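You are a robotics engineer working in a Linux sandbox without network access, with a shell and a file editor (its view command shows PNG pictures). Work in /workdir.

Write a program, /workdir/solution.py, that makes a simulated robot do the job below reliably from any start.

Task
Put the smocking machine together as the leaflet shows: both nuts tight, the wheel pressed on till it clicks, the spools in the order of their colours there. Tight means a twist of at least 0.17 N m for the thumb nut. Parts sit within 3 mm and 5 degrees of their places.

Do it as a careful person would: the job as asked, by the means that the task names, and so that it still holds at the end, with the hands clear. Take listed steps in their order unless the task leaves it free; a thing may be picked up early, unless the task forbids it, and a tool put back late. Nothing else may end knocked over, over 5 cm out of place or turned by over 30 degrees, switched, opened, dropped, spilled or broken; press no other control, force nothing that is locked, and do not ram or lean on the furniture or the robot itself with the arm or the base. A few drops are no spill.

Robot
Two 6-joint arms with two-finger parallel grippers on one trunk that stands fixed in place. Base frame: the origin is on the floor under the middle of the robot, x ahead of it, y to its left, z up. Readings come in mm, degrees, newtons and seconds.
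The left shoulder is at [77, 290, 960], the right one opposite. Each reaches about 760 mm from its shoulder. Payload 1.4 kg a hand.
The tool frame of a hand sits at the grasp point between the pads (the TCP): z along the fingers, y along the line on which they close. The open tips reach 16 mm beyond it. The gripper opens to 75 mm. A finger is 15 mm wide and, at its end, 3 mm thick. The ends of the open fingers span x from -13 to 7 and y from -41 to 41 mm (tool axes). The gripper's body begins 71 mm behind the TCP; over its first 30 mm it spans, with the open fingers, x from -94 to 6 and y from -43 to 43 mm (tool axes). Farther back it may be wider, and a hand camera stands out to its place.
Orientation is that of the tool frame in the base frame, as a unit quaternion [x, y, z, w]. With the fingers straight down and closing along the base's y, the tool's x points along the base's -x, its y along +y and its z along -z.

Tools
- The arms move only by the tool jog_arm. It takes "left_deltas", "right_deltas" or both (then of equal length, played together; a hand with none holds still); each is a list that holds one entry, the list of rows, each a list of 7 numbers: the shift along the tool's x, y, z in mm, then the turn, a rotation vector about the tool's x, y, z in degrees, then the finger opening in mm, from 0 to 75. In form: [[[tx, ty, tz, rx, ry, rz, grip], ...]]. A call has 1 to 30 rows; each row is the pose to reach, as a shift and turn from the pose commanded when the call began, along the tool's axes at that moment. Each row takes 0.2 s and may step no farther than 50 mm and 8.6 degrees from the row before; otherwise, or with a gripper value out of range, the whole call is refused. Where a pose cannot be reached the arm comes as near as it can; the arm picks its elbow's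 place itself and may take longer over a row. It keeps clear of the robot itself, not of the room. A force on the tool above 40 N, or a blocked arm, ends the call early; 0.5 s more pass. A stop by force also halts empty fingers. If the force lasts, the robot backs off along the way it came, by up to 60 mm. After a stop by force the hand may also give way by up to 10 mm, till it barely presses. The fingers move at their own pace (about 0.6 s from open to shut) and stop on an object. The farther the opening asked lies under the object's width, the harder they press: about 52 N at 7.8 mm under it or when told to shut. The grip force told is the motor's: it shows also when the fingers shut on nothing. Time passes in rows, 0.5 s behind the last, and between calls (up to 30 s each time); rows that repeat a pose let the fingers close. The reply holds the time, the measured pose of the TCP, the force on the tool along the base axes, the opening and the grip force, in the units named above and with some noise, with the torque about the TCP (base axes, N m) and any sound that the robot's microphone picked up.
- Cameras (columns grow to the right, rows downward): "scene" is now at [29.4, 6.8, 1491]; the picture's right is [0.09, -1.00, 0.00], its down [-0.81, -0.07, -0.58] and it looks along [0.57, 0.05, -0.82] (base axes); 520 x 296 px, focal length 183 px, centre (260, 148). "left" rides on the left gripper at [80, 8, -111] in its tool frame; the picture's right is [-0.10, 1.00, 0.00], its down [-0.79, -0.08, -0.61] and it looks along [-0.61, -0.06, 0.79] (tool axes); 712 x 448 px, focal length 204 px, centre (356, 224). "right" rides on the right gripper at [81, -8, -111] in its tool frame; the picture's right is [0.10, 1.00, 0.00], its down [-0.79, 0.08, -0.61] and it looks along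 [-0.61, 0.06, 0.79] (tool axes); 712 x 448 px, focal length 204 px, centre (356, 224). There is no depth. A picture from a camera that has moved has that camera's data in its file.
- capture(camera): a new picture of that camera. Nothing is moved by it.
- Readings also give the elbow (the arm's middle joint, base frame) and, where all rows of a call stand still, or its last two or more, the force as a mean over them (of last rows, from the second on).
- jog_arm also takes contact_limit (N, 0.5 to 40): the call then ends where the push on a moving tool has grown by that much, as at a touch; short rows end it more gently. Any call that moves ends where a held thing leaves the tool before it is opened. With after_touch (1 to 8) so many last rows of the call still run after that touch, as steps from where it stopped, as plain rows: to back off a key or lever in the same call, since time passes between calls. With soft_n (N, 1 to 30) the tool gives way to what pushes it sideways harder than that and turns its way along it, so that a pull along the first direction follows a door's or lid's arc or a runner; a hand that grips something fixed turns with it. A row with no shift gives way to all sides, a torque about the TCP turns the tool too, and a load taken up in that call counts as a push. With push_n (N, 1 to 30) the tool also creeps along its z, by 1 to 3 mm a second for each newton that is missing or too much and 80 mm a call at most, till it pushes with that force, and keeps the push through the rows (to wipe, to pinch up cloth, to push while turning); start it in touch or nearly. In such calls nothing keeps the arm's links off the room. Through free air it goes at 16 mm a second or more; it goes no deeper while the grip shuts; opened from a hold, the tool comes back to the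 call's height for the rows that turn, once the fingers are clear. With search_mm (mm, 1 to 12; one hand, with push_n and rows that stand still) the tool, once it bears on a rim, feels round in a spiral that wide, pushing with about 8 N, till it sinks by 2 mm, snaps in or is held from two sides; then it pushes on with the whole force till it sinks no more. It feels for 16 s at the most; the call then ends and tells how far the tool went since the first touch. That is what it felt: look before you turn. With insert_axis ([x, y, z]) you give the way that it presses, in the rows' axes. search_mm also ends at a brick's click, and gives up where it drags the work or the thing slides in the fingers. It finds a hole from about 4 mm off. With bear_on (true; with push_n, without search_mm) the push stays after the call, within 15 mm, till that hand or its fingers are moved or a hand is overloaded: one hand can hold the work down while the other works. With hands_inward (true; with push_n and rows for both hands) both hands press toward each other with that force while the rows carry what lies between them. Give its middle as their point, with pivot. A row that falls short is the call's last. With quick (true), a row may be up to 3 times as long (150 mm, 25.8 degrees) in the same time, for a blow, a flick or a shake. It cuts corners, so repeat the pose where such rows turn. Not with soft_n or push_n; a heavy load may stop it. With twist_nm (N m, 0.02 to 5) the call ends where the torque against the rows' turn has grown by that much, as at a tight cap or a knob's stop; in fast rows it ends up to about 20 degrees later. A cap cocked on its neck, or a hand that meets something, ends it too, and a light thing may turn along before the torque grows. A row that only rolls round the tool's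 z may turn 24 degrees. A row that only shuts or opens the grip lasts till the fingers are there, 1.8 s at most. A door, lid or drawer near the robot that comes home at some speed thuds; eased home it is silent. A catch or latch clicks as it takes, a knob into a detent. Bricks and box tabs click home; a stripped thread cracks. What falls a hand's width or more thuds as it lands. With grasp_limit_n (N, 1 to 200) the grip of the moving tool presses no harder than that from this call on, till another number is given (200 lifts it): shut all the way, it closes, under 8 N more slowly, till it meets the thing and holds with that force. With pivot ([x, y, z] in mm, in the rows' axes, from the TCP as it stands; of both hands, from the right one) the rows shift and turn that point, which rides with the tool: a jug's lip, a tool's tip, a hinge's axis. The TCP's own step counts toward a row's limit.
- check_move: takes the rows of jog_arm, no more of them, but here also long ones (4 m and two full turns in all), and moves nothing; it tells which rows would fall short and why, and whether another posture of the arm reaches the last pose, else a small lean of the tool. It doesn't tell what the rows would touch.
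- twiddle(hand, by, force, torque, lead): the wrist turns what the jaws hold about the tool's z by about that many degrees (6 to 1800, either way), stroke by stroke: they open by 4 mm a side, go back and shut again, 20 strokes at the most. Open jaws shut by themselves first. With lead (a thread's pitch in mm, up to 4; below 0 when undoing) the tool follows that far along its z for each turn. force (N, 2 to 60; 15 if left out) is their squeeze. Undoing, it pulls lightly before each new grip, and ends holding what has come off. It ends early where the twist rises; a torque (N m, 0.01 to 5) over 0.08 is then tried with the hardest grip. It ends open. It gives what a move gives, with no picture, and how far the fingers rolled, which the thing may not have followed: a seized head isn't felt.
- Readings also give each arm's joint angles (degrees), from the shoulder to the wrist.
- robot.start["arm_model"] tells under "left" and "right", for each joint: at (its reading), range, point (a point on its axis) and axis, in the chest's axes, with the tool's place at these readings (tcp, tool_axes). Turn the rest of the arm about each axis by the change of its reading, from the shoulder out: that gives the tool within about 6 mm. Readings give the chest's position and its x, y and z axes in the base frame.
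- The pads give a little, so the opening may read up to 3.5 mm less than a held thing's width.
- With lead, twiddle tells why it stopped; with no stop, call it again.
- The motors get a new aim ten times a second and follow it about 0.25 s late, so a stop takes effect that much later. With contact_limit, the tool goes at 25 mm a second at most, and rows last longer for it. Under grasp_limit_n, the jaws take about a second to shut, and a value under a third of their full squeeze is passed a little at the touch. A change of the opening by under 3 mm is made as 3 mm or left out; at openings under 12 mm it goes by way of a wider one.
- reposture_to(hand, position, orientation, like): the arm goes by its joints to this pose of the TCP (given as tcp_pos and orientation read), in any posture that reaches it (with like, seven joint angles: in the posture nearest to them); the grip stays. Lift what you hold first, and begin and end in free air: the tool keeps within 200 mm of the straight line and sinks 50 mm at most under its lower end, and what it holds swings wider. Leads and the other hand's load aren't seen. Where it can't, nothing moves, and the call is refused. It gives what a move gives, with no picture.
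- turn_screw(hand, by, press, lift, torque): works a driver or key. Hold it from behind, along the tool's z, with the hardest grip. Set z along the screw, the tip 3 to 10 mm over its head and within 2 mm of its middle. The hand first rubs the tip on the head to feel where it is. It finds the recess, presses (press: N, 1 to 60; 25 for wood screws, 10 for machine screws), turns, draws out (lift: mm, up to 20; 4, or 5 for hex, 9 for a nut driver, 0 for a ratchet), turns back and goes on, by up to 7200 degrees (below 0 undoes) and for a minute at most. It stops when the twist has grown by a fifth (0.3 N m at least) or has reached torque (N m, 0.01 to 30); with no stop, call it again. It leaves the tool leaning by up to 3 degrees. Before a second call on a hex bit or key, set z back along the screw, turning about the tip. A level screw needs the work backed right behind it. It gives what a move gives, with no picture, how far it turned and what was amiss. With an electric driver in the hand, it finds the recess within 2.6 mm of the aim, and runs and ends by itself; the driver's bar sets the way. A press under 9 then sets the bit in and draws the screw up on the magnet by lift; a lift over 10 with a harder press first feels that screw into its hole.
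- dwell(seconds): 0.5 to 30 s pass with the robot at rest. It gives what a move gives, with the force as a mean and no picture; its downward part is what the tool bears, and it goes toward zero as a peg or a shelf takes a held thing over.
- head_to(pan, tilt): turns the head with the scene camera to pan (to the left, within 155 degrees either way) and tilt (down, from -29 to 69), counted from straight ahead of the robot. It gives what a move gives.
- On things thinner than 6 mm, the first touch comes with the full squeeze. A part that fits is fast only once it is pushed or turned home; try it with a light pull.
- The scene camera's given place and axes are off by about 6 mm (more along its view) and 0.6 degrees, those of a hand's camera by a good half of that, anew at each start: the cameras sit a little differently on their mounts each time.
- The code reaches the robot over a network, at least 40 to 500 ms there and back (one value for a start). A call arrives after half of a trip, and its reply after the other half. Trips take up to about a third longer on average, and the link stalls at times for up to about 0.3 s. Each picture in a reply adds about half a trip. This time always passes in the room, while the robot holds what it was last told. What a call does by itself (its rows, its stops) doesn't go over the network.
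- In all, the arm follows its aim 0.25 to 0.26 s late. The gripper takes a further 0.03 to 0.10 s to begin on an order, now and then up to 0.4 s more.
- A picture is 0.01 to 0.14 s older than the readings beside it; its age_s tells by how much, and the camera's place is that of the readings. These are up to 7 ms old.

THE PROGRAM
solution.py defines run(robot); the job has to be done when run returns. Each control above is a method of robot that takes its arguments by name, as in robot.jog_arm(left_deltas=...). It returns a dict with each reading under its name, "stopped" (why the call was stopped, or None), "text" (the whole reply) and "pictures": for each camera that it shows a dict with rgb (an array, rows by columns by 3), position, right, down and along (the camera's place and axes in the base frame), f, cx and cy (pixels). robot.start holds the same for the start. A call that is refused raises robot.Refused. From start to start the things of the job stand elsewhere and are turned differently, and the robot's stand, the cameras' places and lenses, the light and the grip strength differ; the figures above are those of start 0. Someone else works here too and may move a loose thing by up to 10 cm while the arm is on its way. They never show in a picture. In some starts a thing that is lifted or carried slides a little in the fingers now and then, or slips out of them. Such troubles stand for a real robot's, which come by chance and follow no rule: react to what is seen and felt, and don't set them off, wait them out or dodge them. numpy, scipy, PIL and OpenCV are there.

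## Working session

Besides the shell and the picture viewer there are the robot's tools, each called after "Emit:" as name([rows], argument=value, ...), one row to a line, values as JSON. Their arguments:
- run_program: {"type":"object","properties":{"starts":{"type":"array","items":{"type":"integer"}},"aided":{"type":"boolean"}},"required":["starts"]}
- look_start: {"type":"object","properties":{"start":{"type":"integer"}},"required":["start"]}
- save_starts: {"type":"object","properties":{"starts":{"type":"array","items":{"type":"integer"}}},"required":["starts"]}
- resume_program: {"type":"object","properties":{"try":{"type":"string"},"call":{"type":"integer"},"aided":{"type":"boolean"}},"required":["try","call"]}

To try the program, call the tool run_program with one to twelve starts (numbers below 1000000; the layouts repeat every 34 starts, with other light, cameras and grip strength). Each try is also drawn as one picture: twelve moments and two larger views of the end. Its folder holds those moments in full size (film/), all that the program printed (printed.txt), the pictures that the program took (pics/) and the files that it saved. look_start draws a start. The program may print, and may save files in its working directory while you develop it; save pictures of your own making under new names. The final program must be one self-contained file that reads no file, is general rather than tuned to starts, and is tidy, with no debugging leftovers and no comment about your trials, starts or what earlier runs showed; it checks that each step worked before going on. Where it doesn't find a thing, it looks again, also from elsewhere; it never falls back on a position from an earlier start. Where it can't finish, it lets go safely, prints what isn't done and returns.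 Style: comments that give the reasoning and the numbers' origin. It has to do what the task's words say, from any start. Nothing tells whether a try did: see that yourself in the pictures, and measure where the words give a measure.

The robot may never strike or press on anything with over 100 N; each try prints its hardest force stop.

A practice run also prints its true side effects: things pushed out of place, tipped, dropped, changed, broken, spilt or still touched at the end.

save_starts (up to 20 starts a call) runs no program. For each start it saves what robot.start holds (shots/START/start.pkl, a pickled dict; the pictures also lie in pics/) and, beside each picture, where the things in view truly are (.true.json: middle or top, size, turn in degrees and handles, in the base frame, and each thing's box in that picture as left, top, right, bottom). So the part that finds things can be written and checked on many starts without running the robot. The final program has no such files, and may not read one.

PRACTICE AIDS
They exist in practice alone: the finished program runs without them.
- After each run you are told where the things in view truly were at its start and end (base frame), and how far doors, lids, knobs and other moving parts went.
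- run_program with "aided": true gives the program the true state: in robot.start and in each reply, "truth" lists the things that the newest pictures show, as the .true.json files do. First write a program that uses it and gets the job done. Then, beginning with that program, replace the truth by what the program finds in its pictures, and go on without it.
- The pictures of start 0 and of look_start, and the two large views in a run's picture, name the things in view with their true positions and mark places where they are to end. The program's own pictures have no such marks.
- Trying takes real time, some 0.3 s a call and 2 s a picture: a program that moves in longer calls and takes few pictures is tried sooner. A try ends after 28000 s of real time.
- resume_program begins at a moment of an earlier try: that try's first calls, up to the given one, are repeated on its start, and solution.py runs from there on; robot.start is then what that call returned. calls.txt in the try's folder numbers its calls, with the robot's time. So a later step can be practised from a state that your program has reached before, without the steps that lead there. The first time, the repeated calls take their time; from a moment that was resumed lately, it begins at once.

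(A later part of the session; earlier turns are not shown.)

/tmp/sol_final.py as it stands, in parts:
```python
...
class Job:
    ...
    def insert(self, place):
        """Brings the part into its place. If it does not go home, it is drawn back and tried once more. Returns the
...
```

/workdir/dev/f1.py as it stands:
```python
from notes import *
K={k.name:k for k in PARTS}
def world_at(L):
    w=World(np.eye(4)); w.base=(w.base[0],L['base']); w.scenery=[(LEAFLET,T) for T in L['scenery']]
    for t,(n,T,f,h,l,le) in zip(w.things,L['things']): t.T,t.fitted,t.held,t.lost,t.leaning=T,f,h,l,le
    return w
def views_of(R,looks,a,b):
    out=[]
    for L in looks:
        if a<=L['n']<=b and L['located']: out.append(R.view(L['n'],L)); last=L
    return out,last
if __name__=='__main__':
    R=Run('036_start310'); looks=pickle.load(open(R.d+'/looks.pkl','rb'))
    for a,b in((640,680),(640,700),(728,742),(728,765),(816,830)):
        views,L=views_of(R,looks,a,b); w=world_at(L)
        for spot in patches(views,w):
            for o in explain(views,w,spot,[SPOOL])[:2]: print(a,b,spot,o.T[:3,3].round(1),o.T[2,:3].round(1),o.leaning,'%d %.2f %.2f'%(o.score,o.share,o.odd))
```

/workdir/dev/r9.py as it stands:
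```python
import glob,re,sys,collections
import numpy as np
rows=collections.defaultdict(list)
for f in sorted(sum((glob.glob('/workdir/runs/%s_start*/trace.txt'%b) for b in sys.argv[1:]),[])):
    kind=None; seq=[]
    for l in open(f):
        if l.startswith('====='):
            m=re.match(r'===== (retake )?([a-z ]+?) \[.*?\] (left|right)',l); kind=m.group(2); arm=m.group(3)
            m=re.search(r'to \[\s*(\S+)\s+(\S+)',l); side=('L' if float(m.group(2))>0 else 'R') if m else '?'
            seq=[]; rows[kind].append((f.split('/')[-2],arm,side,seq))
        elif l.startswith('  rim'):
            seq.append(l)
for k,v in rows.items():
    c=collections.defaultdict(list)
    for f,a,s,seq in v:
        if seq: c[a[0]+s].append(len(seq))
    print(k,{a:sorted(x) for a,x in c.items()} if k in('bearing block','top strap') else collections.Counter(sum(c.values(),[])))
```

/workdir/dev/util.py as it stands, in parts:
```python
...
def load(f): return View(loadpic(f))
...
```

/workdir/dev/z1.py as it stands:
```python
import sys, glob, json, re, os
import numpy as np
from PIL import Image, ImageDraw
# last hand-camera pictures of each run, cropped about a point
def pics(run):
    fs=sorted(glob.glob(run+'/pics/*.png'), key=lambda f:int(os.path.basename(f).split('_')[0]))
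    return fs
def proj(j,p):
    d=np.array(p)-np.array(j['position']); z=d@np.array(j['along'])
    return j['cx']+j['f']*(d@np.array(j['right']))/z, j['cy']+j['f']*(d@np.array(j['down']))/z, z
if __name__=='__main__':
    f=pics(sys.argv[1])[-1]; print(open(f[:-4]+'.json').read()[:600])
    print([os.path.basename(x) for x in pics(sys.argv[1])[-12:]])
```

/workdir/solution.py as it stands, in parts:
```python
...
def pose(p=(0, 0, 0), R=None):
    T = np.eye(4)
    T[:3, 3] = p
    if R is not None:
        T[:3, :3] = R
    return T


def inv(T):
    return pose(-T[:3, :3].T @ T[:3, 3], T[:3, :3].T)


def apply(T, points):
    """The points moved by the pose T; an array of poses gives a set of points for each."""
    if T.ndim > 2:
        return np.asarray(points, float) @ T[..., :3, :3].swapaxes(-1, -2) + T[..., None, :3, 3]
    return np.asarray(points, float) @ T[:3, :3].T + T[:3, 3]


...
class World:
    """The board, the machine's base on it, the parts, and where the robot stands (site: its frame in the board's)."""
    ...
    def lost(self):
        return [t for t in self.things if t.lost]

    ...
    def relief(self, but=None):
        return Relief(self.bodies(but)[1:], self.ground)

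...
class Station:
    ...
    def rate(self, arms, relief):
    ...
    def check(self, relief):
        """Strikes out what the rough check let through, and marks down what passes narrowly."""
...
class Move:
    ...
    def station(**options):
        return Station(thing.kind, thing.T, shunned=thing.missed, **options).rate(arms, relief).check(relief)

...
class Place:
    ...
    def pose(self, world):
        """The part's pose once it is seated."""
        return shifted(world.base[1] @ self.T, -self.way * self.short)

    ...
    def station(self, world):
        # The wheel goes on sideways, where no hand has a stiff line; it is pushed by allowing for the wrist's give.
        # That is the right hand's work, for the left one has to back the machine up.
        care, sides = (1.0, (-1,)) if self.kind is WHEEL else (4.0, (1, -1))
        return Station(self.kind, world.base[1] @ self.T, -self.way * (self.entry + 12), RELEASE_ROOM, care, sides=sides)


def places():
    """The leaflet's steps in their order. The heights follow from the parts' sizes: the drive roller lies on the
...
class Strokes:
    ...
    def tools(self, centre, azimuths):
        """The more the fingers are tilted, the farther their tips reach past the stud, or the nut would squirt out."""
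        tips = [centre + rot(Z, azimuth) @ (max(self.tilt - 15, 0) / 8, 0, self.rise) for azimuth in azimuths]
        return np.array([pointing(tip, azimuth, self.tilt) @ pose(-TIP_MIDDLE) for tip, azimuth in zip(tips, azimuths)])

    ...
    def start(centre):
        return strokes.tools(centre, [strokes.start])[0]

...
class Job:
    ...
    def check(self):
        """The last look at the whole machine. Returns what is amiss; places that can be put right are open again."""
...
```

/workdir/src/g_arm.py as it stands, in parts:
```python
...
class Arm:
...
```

```bash
cd /workdir; cat dev/t9.py | head -50; sed -n 1,200p dev/mock.py | cut -c1-220 | head -120; cat build.py
```

```text
from f1 import *
import re
np.set_printoptions(precision=1,suppress=True,linewidth=200)
def go(run,a,b):
    R=Run(run); looks=pickle.load(open(R.d+'/looks.pkl','rb')); log,notes=pickle.load(open(R.d+'/log.pkl','rb'))
    rep={n:q for n,_,_,q in log}
    for N in notes:
        if a<=N['n']<=b and N['kind']=='bearing block':
            L=next(l for l in looks if l['n']==N['n']); w=world_at(L); v=R.view(L['n'],L)
            held=v.T@inv(N['mount'])@N['gripped']
            side=np.sign(held[1,3]); top=pose(apply(w.base[1],(25,85*side,820)))
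            if abs(held[2,3]-828)>6: continue
            t=tipped([v],w,top,[(BLOCK.shape,held)])
            tr=rep[N['n']].get('truth') or []
            ch=min([x for x in tr if x['name']=='slotted cheek'],key=lambda x:abs(x['centre'][1]-N['B'][1]-85*side))
            bl=min([x for x in tr if x['name']=='bearing block'],key=lambda x:abs(x['centre'][2]-828))
            print(N['n'],'free' if N['free'] else 'PUSH','block',held[:3,3]-top[:3,3],'cheek top seen',t[:3,3]-top[:3,3],'| true block',np.array(bl['centre'])-N['B']-top[:3,3],'cheek mid',np.array(ch['centre'])-N['B']-top[:3,3],ch['tilt'])
if __name__=='__main__': go(sys.argv[1],int(sys.argv[2]),int(sys.argv[3]))
"""smoke test: ideal robot, faked vision with random failures. usage: mock.py layout seed fail_rate"""
import sys,pickle,traceback,os,importlib.util,time
import numpy as np
lay,seed,rate=int(sys.argv[1]),int(sys.argv[2]),float(sys.argv[3])
spec=importlib.util.spec_from_file_location('S','/tmp/sol_final.py'); S=importlib.util.module_from_spec(spec); spec.loader.exec_module(S)
sys.path.insert(0,'/workdir/dev'); import truthlib as TL
from scipy.spatial.transform import Rotation
rng=np.random.default_rng(seed); tr=TL.truth(lay); B=TL.board_of(tr)
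KIND={k.name:k for k in S.PARTS}
class Robot:
    class Refused(Exception): pass
    def __init__(s):
        s.start=pickle.load(open(f'/workdir/shots/{lay}/start.pkl','rb')); s.n=0; s.next=24.6
        s.T={a:S.pose(s.start[a+'_tcp_pos'],Rotation.from_quat(s.start[a+'_orientation']).as_matrix()) for a in('left','right')}; s.w=dict(left=75,right=75); s.o=dict(s.w)
    def reply(s,**k):
        s.n+=1; r=dict(stopped=None,text='',pictures={})
        for a,side in(('left',1),('right',-1)):
            T=s.T[a]; r.update({a+'_joint angles':np.insert(S.backward(side,T),2,0),a+'_tcp_pos':T[:3,3],a+'_orientation':Rotation.from_matrix(T[:3,:3]).as_quat(),a+'_gripper_width':s.w[a],a+'_force':[0,0,0],a+'_moment':
        return {**r,**k}
    def jog_arm(s,**k):
        for a in s.T:
            rows=k.get(a+'_deltas')
            if rows:
                R=np.array(rows[0]); assert 1<=len(R)<=30 and np.isfinite(R).all(),len(R)
                d=np.diff(np.vstack([np.zeros(7),R]),axis=0); P=[np.eye(3)]+[S.rot(r[3:6]) for r in R]
                if np.linalg.norm(d[:,:3],axis=1).max()>50 or any(S.norm(S.rotvec(p.T@q))>8.6 for p,q in zip(P,P[1:])): print('  REFUSED',[f.name for f in traceback.extract_stack()[-7:-1]]); raise s.Refused('step')
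                s.T[a]=s.T[a]@S.pose(R[-1,:3],S.rot(R[-1,3:6])); o=R[-1,6]; assert 0<=o<=75
                if o>0: s.w[a]=o
                elif s.o[a]>0: s.w[a]=s.next-1 if rng.random()>rate else 0; s.next=24.6
                if o==0 and s.w[a]>3 and rng.random()<rate/20 and 'grasp_limit_n' not in k: s.w[a]=0; return s.reply(stopped='left the tool')
                s.o[a]=o
        if 'twist_nm' in k and rng.random()<.6: return s.reply(stopped='torque')
        if 'left_deltas' in k and 'right_deltas' in k and rng.random()<.2: return s.reply(heard='click')
        return s.reply(stopped='force' if rng.random()<rate/10 else None)
    def capture(s,camera): return s.reply(pictures={camera:s.start['pictures'][camera]})
robot=Robot()
def fit_thing(views,shape,start,prior,info,others=(),spreads=()):
    bad=rng.random()<rate; off=rng.random()<rate*2
    return S.Fit(S.nudge(start,rng.normal(0,2.5 if off else .2,6)*[1,1,1,.3,.3,.3]),info,100 if bad else 420,500)
S.fit_thing=fit_thing
S.locate_camera=lambda v,t,prior,info,o=():S.Fit(prior,info,450,500)
S.fit_camera=lambda s,start,prior,info,o=(),sp=():S.Fit(start,info,450,500)
S.follow_base=lambda *a: rng.random()>rate/4
S.Arm.find_mount=lambda s:True
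def find_world(r):
    w=S.World(S.inv(B)); w.scenery=[(S.LEAFLET,S.pose((250,0,740)))]; return w
S.find_world=find_world
cols=[np.array(c,float) for c in([.8,.2,.4],[.8,.7,-.2],[-.3,.4,-.1],[-.4,-.2,.6],[.9,.9,.7])]
S.drawn_colours=lambda v,T:np.array(cols)
def place_lost(views,w):
    L=TL.things_of(tr,B)
    for t in w.lost():
        free=[x for x in L if x.kind.name==t.kind.name and all(S.norm(x.T[:3,3]-y.T[:3,3])>5 for y in w.loose())]
        if free: t.T,t.lost,t.leaning=free[0].T,False,False
    for t,c in zip([t for t in w.things if t.kind is S.SPOOL],cols): t.colour=c
S.place_lost=place_lost; S.thread_colour=lambda v,w,t:t.colour
take=S.take
def take2(arm,thing,move): robot.next=thing.kind.widths[move.grasp]; take(arm,thing,move)
S.take=take2; beside=S.Seating.beside; S.Seating.beside=lambda s,l,a: beside(s,l,a) and rng.random()<rate
import faulthandler
if len(sys.argv)>4: faulthandler.dump_traceback_later(float(sys.argv[4]),repeat=True)
t=time.time(); S.run(robot); print('calls',robot.n,'%.0fs'%(time.time()-t))
import sys,re,glob
dev='dev' in sys.argv[1:]
parts=[]
for f in sorted(glob.glob('/workdir/src/[a-z]_*.py'),key=lambda f:f.replace('e_view','e_a')):
    lines=[l for l in open(f).read().split('\n') if not re.match(r'from [a-z]_\w+ import \*',l) and (dev or not l.endswith('# DEV'))]
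    parts.append('\n'.join(lines).strip('\n'))
s=re.sub(r'\n{4,}','\n\n\n','\n\n\n'.join(parts))+'\n'
if dev: s=s.replace("""print("fitted:", place.name)""","pass")
if dev: s+='\n\n'+open('/workdir/dev/harness.py').read()+''.join('\n'+open(a).read() for a in sys.argv[2:])
open('/workdir/solution.py','w').write(s); compile(s,'s','exec'); print(len(s.split('\n')),'lines')
```

```bash
cd /workdir; grep -c . dev/harness.py 2>/dev/null; ls dev | tr '\n' ' '; echo; python dev/r9.py 033 034 035 036 038; grep -n "class World" -A75 src/f_board.py src/e_view.py src/d_parts.py | cut -d- -f3- | head -110
```

```text
68
P.pkl __pycache__ b3.py ba.py boot.py data.py e1.py e2.py e3.py e4.py e5.py e6.py ed.py endpic.py f1.py f2.py fin.py h1.py h2.py harness.py job1.py k1.py k2.py k3.py k4.py lag.py leafpic.py lg.py mock.py models.py mv.py n1.py n2.py n3.py n4.py n5.py notes.py p1.py p2.py p3.py p4.py p5.py p6.py pic.py q1.py r9.py s1.py s10.py s2.py s3.py s4.py s5.py s6.py s7.py s8.py s9.py sc.py t1.py t10.py t11.py t12.py t13.py t14.py t15.py t16.py t17.py t18.py t19.py t2.py t20.py t21.py t3.py t30.py t31.py t32.py t33.py t4.py t40.py t41.py t42.py t5.py t6.py t7.py t8.py t9.py trace.txt truthlib.py u1.py u2.py u3.py u4.py u5.py u6.py util.py w1.py x_ramp.py x_short.py x_steer.py z1.py z2.py z3.py z4.py z5.py z6.py 
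cheek Counter({1: 88, 2: 12, 3: 6, 5: 2, 18: 1, 4: 1})
drive roller Counter({1: 53, 2: 1})
bearing block {'lR': [1, 1, 1, 1, 1, 1, 1, 1, 1, 1, 1, 1, 1, 1, 1, 1, 1, 2, 2, 3, 3, 10, 18], 'lL': [1, 1, 1, 1, 1, 1, 1, 1, 1, 1, 1, 1, 1, 1, 1, 1, 1, 1, 1, 1, 1, 1, 1, 1, 1, 1, 1, 1, 1, 1, 1, 1, 2, 2, 2, 2, 2, 2, 2, 2, 2, 2, 2, 2, 2, 2, 3, 3, 3, 4, 7, 11], 'rR': [1, 1, 1, 1, 1, 1, 1, 1, 1, 1, 1, 1, 1, 1, 2, 2, 2, 2, 2, 2, 2, 2, 2, 2, 2, 3, 3, 3, 3, 4, 4, 6, 6, 7], 'rL': [2]}
top roller Counter({1: 50, 2: 3})
top strap {'rR': [2, 2, 2, 2, 2, 2, 2, 2, 2, 2, 2, 2, 2, 2, 2, 2, 2, 2, 2, 2, 2, 2, 2, 2, 2, 2, 2, 2, 2, 2, 2, 2, 2, 2, 2, 2, 3, 3, 3, 4, 4, 10], 'lL': [2, 2, 2, 2, 2, 2, 2, 2, 2, 2, 2, 2, 2, 2, 2, 2, 2, 2, 2, 2, 2, 2, 2, 2, 2, 2, 2, 2, 2, 2, 2, 2, 2, 2, 3, 3, 3, 3, 7, 10, 20], 'lR': [2, 2, 2, 2, 2, 2, 2, 2, 2, 2, 2, 4], 'rL': [2, 2, 2, 2, 2, 2, 2, 2, 2, 2, 2, 2]}
thumb nut Counter({1: 63, 2: 15, 3: 4, 4: 1, 16: 1})
hand wheel Counter({1: 33, 2: 7, 3: 2, 5: 1})
spool Counter({1: 177, 2: 30, 3: 9, 5: 2, 4: 1, 9: 1})
src/d_parts.py:239:class World:
    """The board, the machine's base on it, the parts, and where the robot stands (site: its frame in the board's)."""

    def __init__(self, site):
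        self.site = site
        self.board, self.base = (board_shape(), np.eye(4)), (base_shape(), np.eye(4))
        self.things, self.scenery = [Thing(kind) for kind, count in PARTS.items() for _ in range(count)], []
        cloths = Shape()
        cloths.box((-230, 660, TABLE), (320, 940, 850), edges=False)  # heaps at the table's left end
        self.ground = Relief([self.board, (cloths, np.eye(4))])

    def machine(self):
        return [self.base] + [t.body for t in self.things if t.fitted and not t.held]

    def move_base(self, T):
        """The base lies loose on the mat, and takes along what is fitted to it."""
        for thing in self.things:
            if thing.fitted:
                thing.T = T @ inv(self.base[1]) @ thing.T
        self.base = self.base[0], T

    def lost(self):
        return [t for t in self.things if t.lost]

    def loose(self):
        return [t for t in self.things if not (t.fitted or t.held or t.lost)]

    def bodies(self, but=None):
        """All that stands still."""
        return [self.board, self.base] + self.scenery + [t.body for t in self.things if not (t.held or t.lost or t is but)]

    def relief(self, but=None):
        return Relief(self.bodies(but)[1:], self.ground)

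    def floors(self):
        """The broad boxes of the board and the base, on which a part can lie: (solid, pose), the lowest first."""
        return [(s, T) for shape, T in (self.board, self.base) for s in shape.solids if np.ptp(s.corners, axis=0)[:2].min() > 45]

    def level(self, points):
        """The height of the floor under each point."""
        level = np.full(np.shape(points)[:-1], TABLE)
        for solid, T in self.floors():
            over = (np.abs(apply(inv(T), points) - solid.middle)[..., :2] < np.ptp(solid.corners, axis=0)[:2] / 2).all(-1)
            level[over] = solid.corners[:, 2].max()
        return level
```

```bash
cd /workdir; export OMP_NUM_THREADS=1; cat > dev/y1.py <<'E'
import sys,pickle,importlib.util
import numpy as np
spec=importlib.util.spec_from_file_location('S',sys.argv[1]); S=importlib.util.module_from_spec(spec); spec.loader.exec_module(S)
class Robot: start=pickle.load(open('/workdir/shots/31/start.pkl','rb'))
for bx in (410,460,510,560):
  for by in (-150,-100,-50,0,50):
    w=S.World(S.inv(S.pose((bx,by,0)))); w.scenery=[(S.LEAFLET,S.pose((250,0,740)))]
    arms=[S.Arm(Robot,'left'),S.Arm(Robot,'right')]
    for a in arms: a.site,a.world=w.site,w
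    P=S.places(); out=[]
    for p in P[:8]:
        if p.kind is S.STRAP:
            rel=w.relief(); st=p.station(w).rate(arms,rel).check(rel)
            tips=S.apply(st.tools,[S.TIP_MIDDLE])[...,0,:]; dx=tips[...,0]-25
            s=''
            for lo,hi in((8,99),(-8,8),(-99,-8)):
                c=np.where((dx>lo)&(dx<hi),st.costs,np.inf); k=np.unravel_index(c.argmin(),c.shape)
                T=st.tools[k[1:]]
                s+=' %4.1f(%s%+3.0f)'%(c.min(),'LR'[k[0]],np.degrees(np.arctan2(T[0,2],-T[2,2])))
            out.append(s)
        t=next(t for t in w.lost() if t.kind is p.kind); t.T,t.lost,t.fitted=p.pose(w),False,True
    print(bx,'%4d'%by,' | '.join(out),flush=True)
E
python dev/y1.py solution.py; sed -n 1,200p src/g_arm.py | grep -n "def " 
```

```text
410 -150   0.9(R +0)  2.0(R +0)  0.5(R+10) |   1.3(R+10)  2.0(R +0)  0.5(R+10)
410 -100   1.0(R +0)  2.0(R +0)  0.5(R+10) |   1.4(R+15)  2.1(R +0)  0.5(R+10)
410  -50   1.2(R +0)  2.0(R +0)  0.5(R+10) |   1.4(L+15)  2.0(L +0)  0.5(L+10)
410    0   1.3(R+10)  2.0(R +0)  0.5(R+10) |   1.3(L+10)  2.0(L +0)  0.5(L+10)
410   50   1.4(R+15)  2.0(R +0)  0.5(R+10) |   1.2(L +0)  2.0(L +0)  0.5(L+10)
460 -150   1.3(R+10)  2.0(R +0)  0.5(R+10) |   1.9(R+15)  2.3(R +0)  0.6(R+15)
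460 -100   1.3(R+10)  2.0(R +0)  0.5(R+10) |   3.6(R+25)  3.0(R +0)  0.6(R+20)
460  -50   1.4(R+15)  2.0(R +0)  0.5(R+10) |   3.5(L+20)  2.7(L +0)  0.6(L+20)
460    0   1.5(R+15)  2.1(R +0)  0.5(R+10) |   1.5(L+15)  2.1(L +0)  0.5(L+10)
460   50   3.5(R+20)  2.7(R +0)  0.6(R+20) |   1.4(L+15)  2.0(L +0)  0.5(L+10)
510 -150   1.5(R+15)  2.7(R +0)  0.5(R+10) |   3.9(R+30)  4.7(R +0)  0.9(R+20)
510 -100   2.1(R+15)  3.0(R +0)  0.6(R+15) |   4.8(R+35)  6.0(R +0)  1.5(R+30)
510  -50   3.5(R+20)  3.5(R +0)  0.6(R+15) |   4.2(L+30)  5.2(L +0)  1.1(L+25)
510    0   3.7(R+25)  4.2(R +0)  0.7(R+20) |   3.7(L+25)  4.2(L +0)  0.7(L+20)
510   50   4.2(R+30)  5.2(R +0)  1.1(R+25) |   3.5(L+20)  3.5(L +0)  0.6(L+15)
560 -150   3.8(R+25)  inf(L+180)  0.7(R+20) |   5.5(R+35)  inf(L+180)  1.9(R+30)
560 -100   3.9(R+30)  inf(L+180)  1.0(R+25) |  21.6(R+40) 14.9(L +0)  2.9(R+40)
560  -50   4.2(R+30)  inf(L+180)  1.0(R+25) |  18.6(L+35) 11.6(L +0)  2.2(L+35)
560    0   4.9(R+35) 13.9(R +0)  1.6(R+30) |   4.9(L+35) 13.9(L +0)  1.6(L+30)
560   50  18.6(R+35) 11.6(R +0)  2.2(R+35) |   4.2(L+30)  inf(L+180)  1.0(L+25)
28:def jog(aims, **options):
41:    def __init__(self, robot, name):
55:    def read(self, reply):
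67:    def frames(self, error):
71:    def tool(self, q=None, error=None):
77:    def joints(self, T):
83:    def camera_slopes(self, error):
87:    def blindness(self, tools, spot):
92:    def picture(self):
98:    def look(self):
131:    def find_mount(self):
151:    def slopes(self, q, at=0 * Z):
155:    def give(self, q, force, torque=0 * Z, at=0 * Z):
159:    def neutral(self, q):
163:    def rows(self, aims):
168:    def moved(self, reply, aim):
184:    def send(self, aims, opening=None, **options):
188:    def commands(self, path):
200:    def follow(self, path, pace=40.0, opening=None):
```

```bash
cd /workdir; cat > dev/z7.py <<'E'
import sys,json,os
import numpy as np
sys.path.insert(0,'dev')
from z1 import pics
run=sys.argv[1]; lo,hi=int(sys.argv[2]),int(sys.argv[3])
for f in pics(run):
    k=int(os.path.basename(f).split('_')[0])
    if lo<=k<=hi:
        j=json.load(open(f[:-4]+'.json')); R=np.array([j['right'],j['down'],j['along']]).T
        M=np.array([[0.10,1,0],[-0.79,0.08,-0.61],[-0.61,0.06,0.79]]).T if 'right' in f else np.array([[-0.10,1,0],[-0.79,-0.08,-0.61],[-0.61,-0.06,0.79]]).T
        Rt=R@M.T; tcp=np.array(j['position'])-Rt@([81,-8,-111] if 'right' in f else [80,8,-111])
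        print(os.path.basename(f),(tcp+Rt@[1.75,0,16]).round(1),'tilt %.1f'%np.degrees(np.arctan2(Rt[0,2],-Rt[2,2])))
E
python dev/z7.py runs/040_start374 339 351;  python dev/z7.py runs/040_start374 380 404; awk '$1>=340 && $1<=375 {printf "%s:%s:%s ", $1,$2,substr($4,1,1)}' runs/040_start374/calls.txt; echo; sed -n 95,131p src/g_arm.py; sed -n 160,300p src/g_arm.py
```

```text
339_right.png [ 393.5 -179.   764.1] tilt 9.2
342_right.png [ 521.4 -180.3  859. ] tilt 18.8
344_right.png [ 522.2 -180.9  850.9] tilt 18.8
347_right.png [ 521.8 -180.2  843.1] tilt 18.9
349_right.png [ 521.8 -179.5  843. ] tilt 18.3
351_right.png [ 521.7 -180.1  837.5] tilt 18.4
380_right.png [ 519.1 -180.   835.9] tilt 18.1
382_right.png [ 524.1 -180.2  840.7] tilt 18.2
384_right.png [ 523.3 -179.   837.6] tilt 17.8
387_right.png [ 521.5 -179.4  858.5] tilt 18.3
390_right.png [ 522.5 -179.3  851.1] tilt 18.3
392_right.png [ 525.  -177.9  840.6] tilt 11.1
395_right.png [ 520.1 -180.7  846.6] tilt 9.9
400_right.png [ 424.1 -332.9  765.4] tilt 1.7
404_right.png [ 421.1 -333.2  770.6] tilt 0.4
340:755.9:j 341:756.0:c 342:759.2:j 343:761.2:j 344:761.3:c 345:764.1:j 346:764.2:c 347:769.7:j 348:769.9:c 349:772.5:j 350:774.2:j 351:774.4:c 352:781.8:j 353:782.9:j 354:784.7:j 355:790.8:j 356:791.0:c 357:793.8:j 358:795.3:j 359:797.8:j 360:798.0:c 361:802.0:j 362:807.1:j 363:807.3:c 364:809.8:j 365:810.0:c 366:816.1:j 367:820.2:j 368:820.4:c 369:823.2:j 370:823.4:c 371:828.1:j 372:828.3:c 373:834.9:j 374:835.0:c 375:838.6:j 
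        view.riders = [(hand_screen(self.width), inv(self.mount)), (beam_screen(), stand)]
        return view

    def look(self):
        """Takes a picture, locates its camera by the board, then the machine's base, which lies loose, and then the
        camera again by both. From that it learns its errors (an iterated Kalman filter)."""
        view, world = self.picture(), self.world
        prior, J = self.camera_slopes(self.error)
        unmodelled, others = belief(0.15, 0.04), [t.body for t in world.loose()]
        if self.thing:
            others.append((self.thing.kind.shape, self.tool() @ self.grasp))
        tries = []
        for covariance in (self.covariance, self.covariance + np.diag(JOLT ** 2)):
            information = np.linalg.inv(J @ covariance @ J.T + np.linalg.inv(unmodelled))
            tries.append((locate_camera(view, [world.board], prior, information, others + world.machine()), information, covariance))
            if tries[0][0].share > 0.72:
                break
        fit, information, covariance = tries[-1] if tries[-1][0].share > 1.1 * tries[0][0].share else tries[0]
        view.T, view.located = fit.T, fit.share > 0.5 and fit.found > 150
        note = "%.2f %d" % (fit.share, fit.found)  # DEV
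        view.base_seen = view.located and follow_base(view, world, others)
        if view.base_seen:
            fit = fit_camera([(view, [world.board] + world.machine())], fit.T, prior, information, others, (1.5, 1, 0.8))
        if view.located:
            H = fit.information - information
            H -= H @ np.linalg.solve(H + unmodelled, H)
            error, known = self.error, np.linalg.inv(covariance)
            for _ in range(2):
                camera, J = self.camera_slopes(error)
                error = error + np.linalg.solve(known + J.T @ H @ J, J.T @ H @ gap(fit.T, camera) + known @ (self.error - error))
            self.error, self.covariance = error, np.linalg.inv(known + J.T @ H @ J)
        view.T = fit.T if view.located else prior
        self.robot.looked(self, view)  # DEV
        trace("look", self.name, note, "%.2f %d" % (fit.share, fit.found), gap(fit.T, prior))  # DEV
        return view

    def find_mount(self):
        """The command under which the joints would rest at q if they had no friction."""
        return q + self.give(q, Z * self.load)

    def rows(self, aims):
        back = inv(forward(self.side, self.aim))
        steps = [back @ forward(self.side, aim) for aim in aims]
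        return [[np.r_[T[:3, 3], rotvec(T), self.opening].tolist() for T in steps]]

    def moved(self, reply, aim):
        """Takes note of a call that commanded `aim` last. Returns why it fell short, if it did."""
        before = self.motors
        self.read(reply)
        self.heard += " " + str(reply.get("heard") or "")
        why = reply["stopped"] or next((str(v) for k, v in reply.items() if k.startswith(self.name + " hand out of reach")), None)
        self.aim = np.array(self.motors if why else aim)  # after a stop the robot commands the pose that it has got to
        self.free_moves *= not why
        self.play = np.clip(self.play + self.motors - before, -BACKLASH, BACKLASH)
        self.q = self.motors - self.play - FLEX * (self.aim - self.motors)
        # What the pictures told of the backlash's scatter fades as the joints move.
        kept = np.r_[np.ones(18), 0.9 * np.exp(-np.abs(self.motors - before) / 0.5)]
        self.error = self.error * kept
        self.covariance = self.covariance * np.outer(kept, kept) + np.diag((1 - kept ** 2) * DOUBT ** 2)
        return why

    def send(self, aims, opening=None, **options):
        self.opening = self.opening if opening is None else float(opening)
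        jog({self: aims}, **options)

    def commands(self, path):
        """Commands that make the joints follow the path: each leads its joint by its friction. Also returns how
        far each joint goes on its last way."""
        held, aims, run = self.q.copy(), [], np.zeros(6)
        for q in path:
            moving = (np.abs(q - held) > 0.15 * FRICTION) | ((q - held) * run > 0)
            step = np.where(moving, q - held, 0)
            run = np.where(step * run < 0, step, run + step)
            held = held + step
            aims.append(self.neutral(held) + FRICTION * np.sign(run))
        return aims, run

    def follow(self, path, pace=40.0, opening=None):
        """Goes along a path of joint angles, easing in and out, at `pace` mm a row at most. Returns how far each
        joint went on its last way."""
        path = np.vstack([self.q, path])
        poses = [forward(self.side, q) for q in path]
        steps = np.array([gap(b, a) for a, b in zip(poses, poses[1:])])
        length = np.maximum(np.linalg.norm(steps[:, :3], axis=1), np.linalg.norm(steps[:, 3:], axis=1) * 40 / 6) / pace
        length = np.r_[0, np.cumsum(length + 1e-6)]
        ends = np.linspace(0, length[-1], int(length[-1] / 17) + 2)
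        for start, end in zip(ends, ends[1:]):
            count = int(1.5 * (end - start)) + 3
            t = np.arange(1, count + 1) / count
            along = start + (end - start) * t * t * (3 - 2 * t)
            aims, run = self.commands(np.array([np.interp(along, length, joint) for joint in path.T]).T)
            self.send(aims + aims[-1:], opening)
        return run

    def line(self, T):
        """Joint angles along the straight way from here to the pose T."""
        start = self.tool()
        step = gap(T, start)
        count = int(max(norm(step[:3]) / 4, norm(step[3:]) / 2)) + 1
        return self.joints(np.array([nudge(start, step * k / count) for k in range(1, count + 1)]))

    def slide(self, T, pace=8.0, leans=(0,)):
        """Goes straight to the pose T, with the hand leaning about its fingertips by the first of these angles at
        which the arm reaches all the way."""
        for lean in leans:
            axes = circle(0 * Z, Z, 1.0, 8 if lean else 1)[0]
            paths = [self.line(turned(T, apply(T, TIP_MIDDLE), rot(axis, lean))) for axis in axes]
            paths = [path for path in paths if spare(path, OVERRUN).min() >= min(0, spare(self.q, OVERRUN) - 2)]
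            if paths:
                return self.follow(max(paths, key=lambda path: spare(path[-1])), pace)
        raise Trouble("the %s arm does not reach there" % self.name)

    def escape(self, T, pace=4.0):
        """A move out of a tight spot, which has to work. Each degree of lean brings the wrist 4 mm nearer."""
        self.slide(T, pace, (0, 2, 4, 8, 15))

    def nearly(self, T, at, slack=0.4):
        """Joint angles that bring the tool's point `at` exactly where the pose T has it. The wrist's joints stick
        and then jump by some 0.4 degrees, so they stay as they are if they are that near; the others make up for it."""
        q = self.joints(T)
        q[3:] = np.where(np.abs(q - self.q) < slack, self.q, q)[3:]
        for _ in range(2):
            q[:3] += np.linalg.solve(self.slopes(q, at)[:3, :3], apply(T, at) - apply(self.tool(q), at))
        return q

    def steer(self, T, at=TIP_MIDDLE):
        self.follow([self.nearly(T, at)], 4.0)

    def settle(self, T, tolerance, at=TIP_MIDDLE):
        """Each move scatters anew by a millimetre or two, so this steers until the point `at` is near enough to its
        place in the pose T, getting less strict as it goes on. What two misses have in common is no scatter: either
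        the command is not what it is thought to be, or the hand meets something."""
        before, allowed = 0 * Z, 0 * Z
        for tries in range(9):
            miss = apply(self.tool(), at) - apply(T, at)
            trace("  miss", miss)  # DEV
            if norm(miss) < tolerance * (1 + tries / 6):
                return
            if miss @ before > 5 and norm(allowed) < 10:
                allowed = allowed + (miss + before) / 3
                self.aim[:3] += np.linalg.solve(self.slopes(self.q, at)[:3, :3], (miss + before) / 3)
            before = miss
            self.steer(T, at)
        if norm(apply(self.tool(), at) - apply(T, at)) > tolerance + 3:
            self.free_moves = 0
            raise Trouble("the %s hand does not get to its place" % self.name)

    def set_fingers(self, opening, **options):
        self.send([self.aim] * 3, opening, **options)

    def ease(self):
        """Rows that take the command back to where the joints are, so that the tool presses on nothing."""
        aim = self.neutral(self.q)
        return list(np.linspace(self.aim, aim, 2 + int(np.abs(aim - self.aim).max() / 3))[1:]) + [aim]

    # Travelling

    def raised(self, q, height):
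        """Joint angles on the way straight up from q, as far as the joints allow."""
        poses = np.array([shifted(self.tool(q), Z * h) for h in np.linspace(0, height, int(height / 8) + 2)])
        path = self.joints(poses)
        path[:, 1] -= 0.5 * np.maximum(JOINT_RANGE[2, 0] - path[:, 2], 0)  # a bent elbow lowers the hand
        path = path.clip(*JOINT_RANGE.T)
        path[0] = q
        return path

    def room(self, relief, path, opening, wider):
        """The least spare height of the hand, and of what it holds, along a path."""
        poses = np.array([self.tool(q) for q in path])
        room = HAND_CLOUD.clearance(relief, poses, opening, wider=wider).min()
        if self.thing:
            room = min(room, relief.clearance(apply(poses @ self.grasp, self.thing.kind.cloud), wider).min())
        return room

    def travel(self, goal, opening=None):
        """Goes up, across and down to the joint angles `goal`, no higher than it takes to pass well over all
        things: a part that slips out then does not fall far."""
        relief, widest = self.world.relief(), max(self.opening, opening or 0) if not self.thing else self.width
```

```bash
cd /workdir; cat dev/f1.py dev/harness.py | cut -c1-260; cat dev/t42.py | cut -c1-240 | head -50; grep -n "^def fit_thing" -B22 -A32 src/e_view.py
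```

```text
from notes import *
K={k.name:k for k in PARTS}
def world_at(L):
    w=World(np.eye(4)); w.base=(w.base[0],L['base']); w.scenery=[(LEAFLET,T) for T in L['scenery']]
    for t,(n,T,f,h,l,le) in zip(w.things,L['things']): t.T,t.fitted,t.held,t.lost,t.leaning=T,f,h,l,le
    return w
def views_of(R,looks,a,b):
    out=[]
    for L in looks:
        if a<=L['n']<=b and L['located']: out.append(R.view(L['n'],L)); last=L
    return out,last
if __name__=='__main__':
    R=Run('036_start310'); looks=pickle.load(open(R.d+'/looks.pkl','rb'))
    for a,b in((640,680),(640,700),(728,742),(728,765),(816,830)):
        views,L=views_of(R,looks,a,b); w=world_at(L)
        for spot in patches(views,w):
            for o in explain(views,w,spot,[SPOOL])[:2]: print(a,b,spot,o.T[:3,3].round(1),o.T[2,:3].round(1),o.leaning,'%d %.2f %.2f'%(o.score,o.share,o.odd))
import sys,pickle,time,traceback,os
import numpy as np, cv2
NAMES={'cheek':'slotted cheek','spool':'gathering spool'}
class Rec:
    """wraps robot: counts calls, records them; truth (aided runs) is used for logging only"""
    def __init__(s,robot,n0=0):
        s._r=robot; s.start=robot.start; s.Refused=robot.Refused; s.n=n0; s.log=[]; s.truth=None; s.notes=[]; s.looks=[]; s.last=dict(robot.start); s.B=None; s.t0=time.time(); s.job=None; s.recent=[]
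        s.note(robot.start)
    def note(s,r):
        if r.get('truth'):
            s.truth=r['truth']; s.recent=(s.recent+[r['truth']])[-12:]
            for t in s.truth:
                if s.B is None and t['name']=='top roller': s.B=np.array([t['centre'][0]-70,t['centre'][1]+250,0])
    def __getattr__(s,name):
        if name.startswith('_'): raise AttributeError(name)
        f=getattr(s._r,name)
        def call(**k):
            s.n+=1
            try: r=f(**k)
            except s.Refused as e:
                s.log.append((s.n,name,k,{'refused':str(e)})); raise
            q=dict(r); q.pop('text',None)
            if q.get('pictures'): q['pictures']={c:{a:b for a,b in p.items() if a!='rgb'} for c,p in q['pictures'].items()}
            s.log.append((s.n,name,k,q)); s.last.update(r); s.note(r)
            if r.get('heard') or r.get('stopped'): open('trace.txt','a').write('!! call %d %s %s\n'%(s.n,r.get('heard'),r.get('stopped')))
            if s.n%100==0: s.save()
            return r
        return call
    def save(s):
        pickle.dump((s.log,s.notes),open('log.pkl','wb')); pickle.dump(s.looks,open('looks.pkl','wb'))
    def true(s,kind,T,yaw=False):
        if not s.truth or s.B is None: return '#%d'%s.n
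        c=kind.corners; p=T[:3,:3]@((c.min(0)+c.max(0))/2)+T[:3,3]
        m=[t for t in s.truth if t['name']==NAMES.get(kind.name,kind.name)]
        if not m: return '#%d T?'%s.n
        t=min(m,key=lambda t:np.linalg.norm(t['centre']-s.B-p)); d=t['centre']-s.B-p
        return '#%d T(%.1f %.1f %.1f)'%(s.n,*d)+(' yaw %d tilt %d'%(t['yaw'],t['tilt']) if yaw else '')
    def held(s,arm,view,free):
        s.notes.append(dict(n=s.n,arm=arm.name,kind=arm.thing.kind.name,T=view.T,mount=arm.mount,gripped=arm.gripped,width=arm.width,free=free,base=arm.world.base[1],
            things=[(t.kind.name,t.T,t.fitted) for t in arm.world.things if not (t.held or t.lost)],B=s.B))
    def looked(s,arm,view):
        s.looks.append(dict(n=s.n,arm=arm.name,T=view.T,located=view.located,mount=arm.mount,width=arm.width,base=arm.world.base[1],B=s.B,scenery=[T for _,T in arm.world.scenery],
            things=[(t.kind.name,t.T,t.fitted,t.held,t.lost,t.leaning) for t in arm.world.things]))
    def judge(s,job):
        s.save()
        out='clock %.0f calls %d real %.0f cpu %.0f'%(s.last['clock'],s.n,time.time()-s.t0,time.process_time())
        if s.truth and s.B is not None:
            L=[t for tr in s.recent[-4:][::-1] for t in tr]
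            b=[t for t in L if t['name'].endswith('base')]
            if b:
                b=b[0]; a=np.radians(b['yaw']+90); R=np.array([[np.cos(a),-np.sin(a),0],[np.sin(a),np.cos(a),0],[0,0,1]]); o=np.r_[b['centre'][:2],0]
                out+=' base %s yaw %s'%((o-s.B)[:2],b['yaw']); worst=[]
                for p in job.places:
                    c=p.kind.corners; q=R@(p.T[:3,:3]@((c.min(0)+c.max(0))/2)+p.T[:3,3])+o
                    m=[t for t in L if t['name']==NAMES.get(p.kind.name,p.kind.name)]
                    if not m: worst.append((99,p.name,None)); continue
                    t=min(m,key=lambda t:np.linalg.norm(t['centre']-q)); d=t['centre']-q
                    worst.append((np.linalg.norm(d),p.name,t['tilt'])); open('trace.txt','a').write('JUDGE %s %s yaw %s tilt %s\n'%(p.name,d.round(1),t['yaw'],t['tilt']))
                out+=' worst '+', '.join('%s %.1f'%(n,d) for d,n,_ in sorted(worst,key=lambda w:-w[0])[:3])
        print(out); open('trace.txt','a').write('END '+out+'\n')
    def show(s,view,things,others=(),T=None,r=56):
        T=things[0][1] if T is None else T
        c=things[0][0].corners(); c=T[:3,:3]@((c.min(0)+c.max(0))/2)+T[:3,3]; sc=3
        c=view.project(c)[0]; x0=int(np.clip(c[0]-r,0,view.size[0]-2*r)); y0=int(np.clip(c[1]-r,0,view.size[1]-2*r))
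        im=cv2.resize(view.rgb[y0:y0+2*r,x0:x0+2*r,::-1],None,fx=sc,fy=sc,interpolation=cv2.INTER_CUBIC)
        uv=np.round((view.project(view.edges(things,others)[0])[0]-[x0,y0]+.5)*sc-.5).astype(int); uv=uv[((uv>=0)&(uv<2*r*sc)).all(1)]
        im[uv[:,1],uv[:,0]]=(0,255,255); im=np.ascontiguousarray(im[::-1,::-1]); cv2.putText(im,str(s.n),(3,14),0,.5,(0,255,255),1)
        cv2.imwrite('dbg_%04d.jpg'%s.n,im,[cv2.IMWRITE_JPEG_QUALITY,92])
from truthlib import *
import time
from types import SimpleNamespace as NS
for s in map(int,sys.argv[1:]):
    tr=truth(s); B=board_of(tr); w=World(inv(B)); w.things=things_of(tr,B)
    rb=NS(start=pickle.load(open(f'/workdir/shots/{s}/start.pkl','rb')))
    arms=[Arm(rb,h) for h in ('left','right')]
    for a in arms: a.site,a.world=w.site,w
    out='%d %s'%(s,B[:2,3]); t0=time.time(); rel=w.relief()
    for p in places():
        c=[t for t in w.things if t.kind is p.kind and not t.fitted]
        if not c: continue
        th=min(c,key=lambda t:norm(t.T[:3,3]-p.T[:3,3]))
        if p.kind is WHEEL:
            try:
                m=next_move(th,p.station(w),arms,w.relief(th)); out+=' wheel %s %.1f'%(m.arm.name[0],m.cost)
                backing_pose(arms[0]); out+=' back %d %d %d sp%d low%d c%.1f'%backing_pose.note
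            except Trouble as e: out+=str(e)
        th.T=shifted(p.T,Z*p.short*(p.kind is NUT)); th.fitted=True; p.thing=th
        if 0:
            try: k=plan_strokes(arms,p); out+=' nut %s t%d r%d %d..%d'%(k.arm.name[0],k.tilt,k.rise,k.start,k.end)
            except Trouble as e: out+=str(e)
            th.T=p.T
    print(out,'%.0fs'%(time.time()-t0),flush=True)
127-    depth = view.project(points)[1][:, None]
128-    slope = np.c_[view.f * normal, -(normal * (uv - view.centre)).sum(1)] / depth @ view.T[:3, :3].T
129-    J = np.c_[slope, np.radians(np.cross(points - origin, slope))]
130-    # Errors along an edge go together over some 8 pixels, and are about half the spread.
131-    w = fit * weights / 8 / (0.5 * spread) ** 2
132-    return J.T @ (J * w[:, None]), J.T @ (w * miss), float(fit @ weights)
133-
134-
135-def belief(shift, turn, R=None):
136-    """The information matrix of a pose known to these deviations (mm, degrees) along the axes R."""
137-    axes = np.kron(np.eye(2), np.eye(3) if R is None else R[:3, :3])
138-    return axes @ np.diag(np.r_[np.ones(3) * shift, np.ones(3) * turn] ** -2.0) @ axes.T
139-
140-
141-class Fit:
142-    """A fitted pose, its information matrix, and how many of the pixels of edge in view were found."""
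143-
144-    def __init__(self, T, information, found, visible, plain=1.0):
145-        self.T, self.information, self.found, self.visible = T, information, found, visible
146-        self.share = found / max(visible * plain, 1.0)
147-
148-
149:def fit_thing(views, shape, start, prior, information, others=(), spreads=(3, 2, 1.4, 1, 0.8)):
150-    """The pose of shape that agrees best with the views and with the prior pose."""
151-    T = start
152-    for spread in spreads:
153-        seen = [(v, *v.edges([(shape, T)], others)) for v in views]
154-        back = inv(T)
155-        for _ in range(3):
156-            move = T @ back
157-            H, g, found = information.copy(), information @ gap(prior, T), 0.0
158-            for view, points, tangents, weights in seen:
159-                h, b, f = edge_equations(view, apply(move, points), tangents @ move[:3, :3].T, weights, T[:3, 3], spread)
160-                H, g, found = H + h, g + b, found + f
161-            T = nudge(T, np.linalg.solve(H, g))
162-    return Fit(T, H, found, sum(s[3].sum() for s in seen), shape.plain)
163-
164-
165-def best_fit(fits):
166-    """The best of several fits of one thing. The first is the likeliest, so another must beat it by a tenth."""
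167-    worth = np.array([fit.found - fit.visible / 3 for fit in fits])
168-    worth[0] += 0.1 * abs(worth[0])
169-    return fits[worth.argmax()]
170-
171-
172-def fit_camera(sights, start, prior, information, others=(), spreads=(4, 2.5, 1.5, 1, 0.8)):
173-    """The camera pose that agrees best with the prior pose and with sights: (view, things in it) from one place."""
174-    T = start
175-    for spread in spreads:
176-        for view, _ in sights:
177-            view.T = T
178-        seen = [(view, *view.edges(things, others)) for view, things in sights]
179-        for _ in range(3):
180-            H, g, found = information.copy(), information @ gap(prior, T), 0.0
181-            for view, points, tangents, weights in seen:
```

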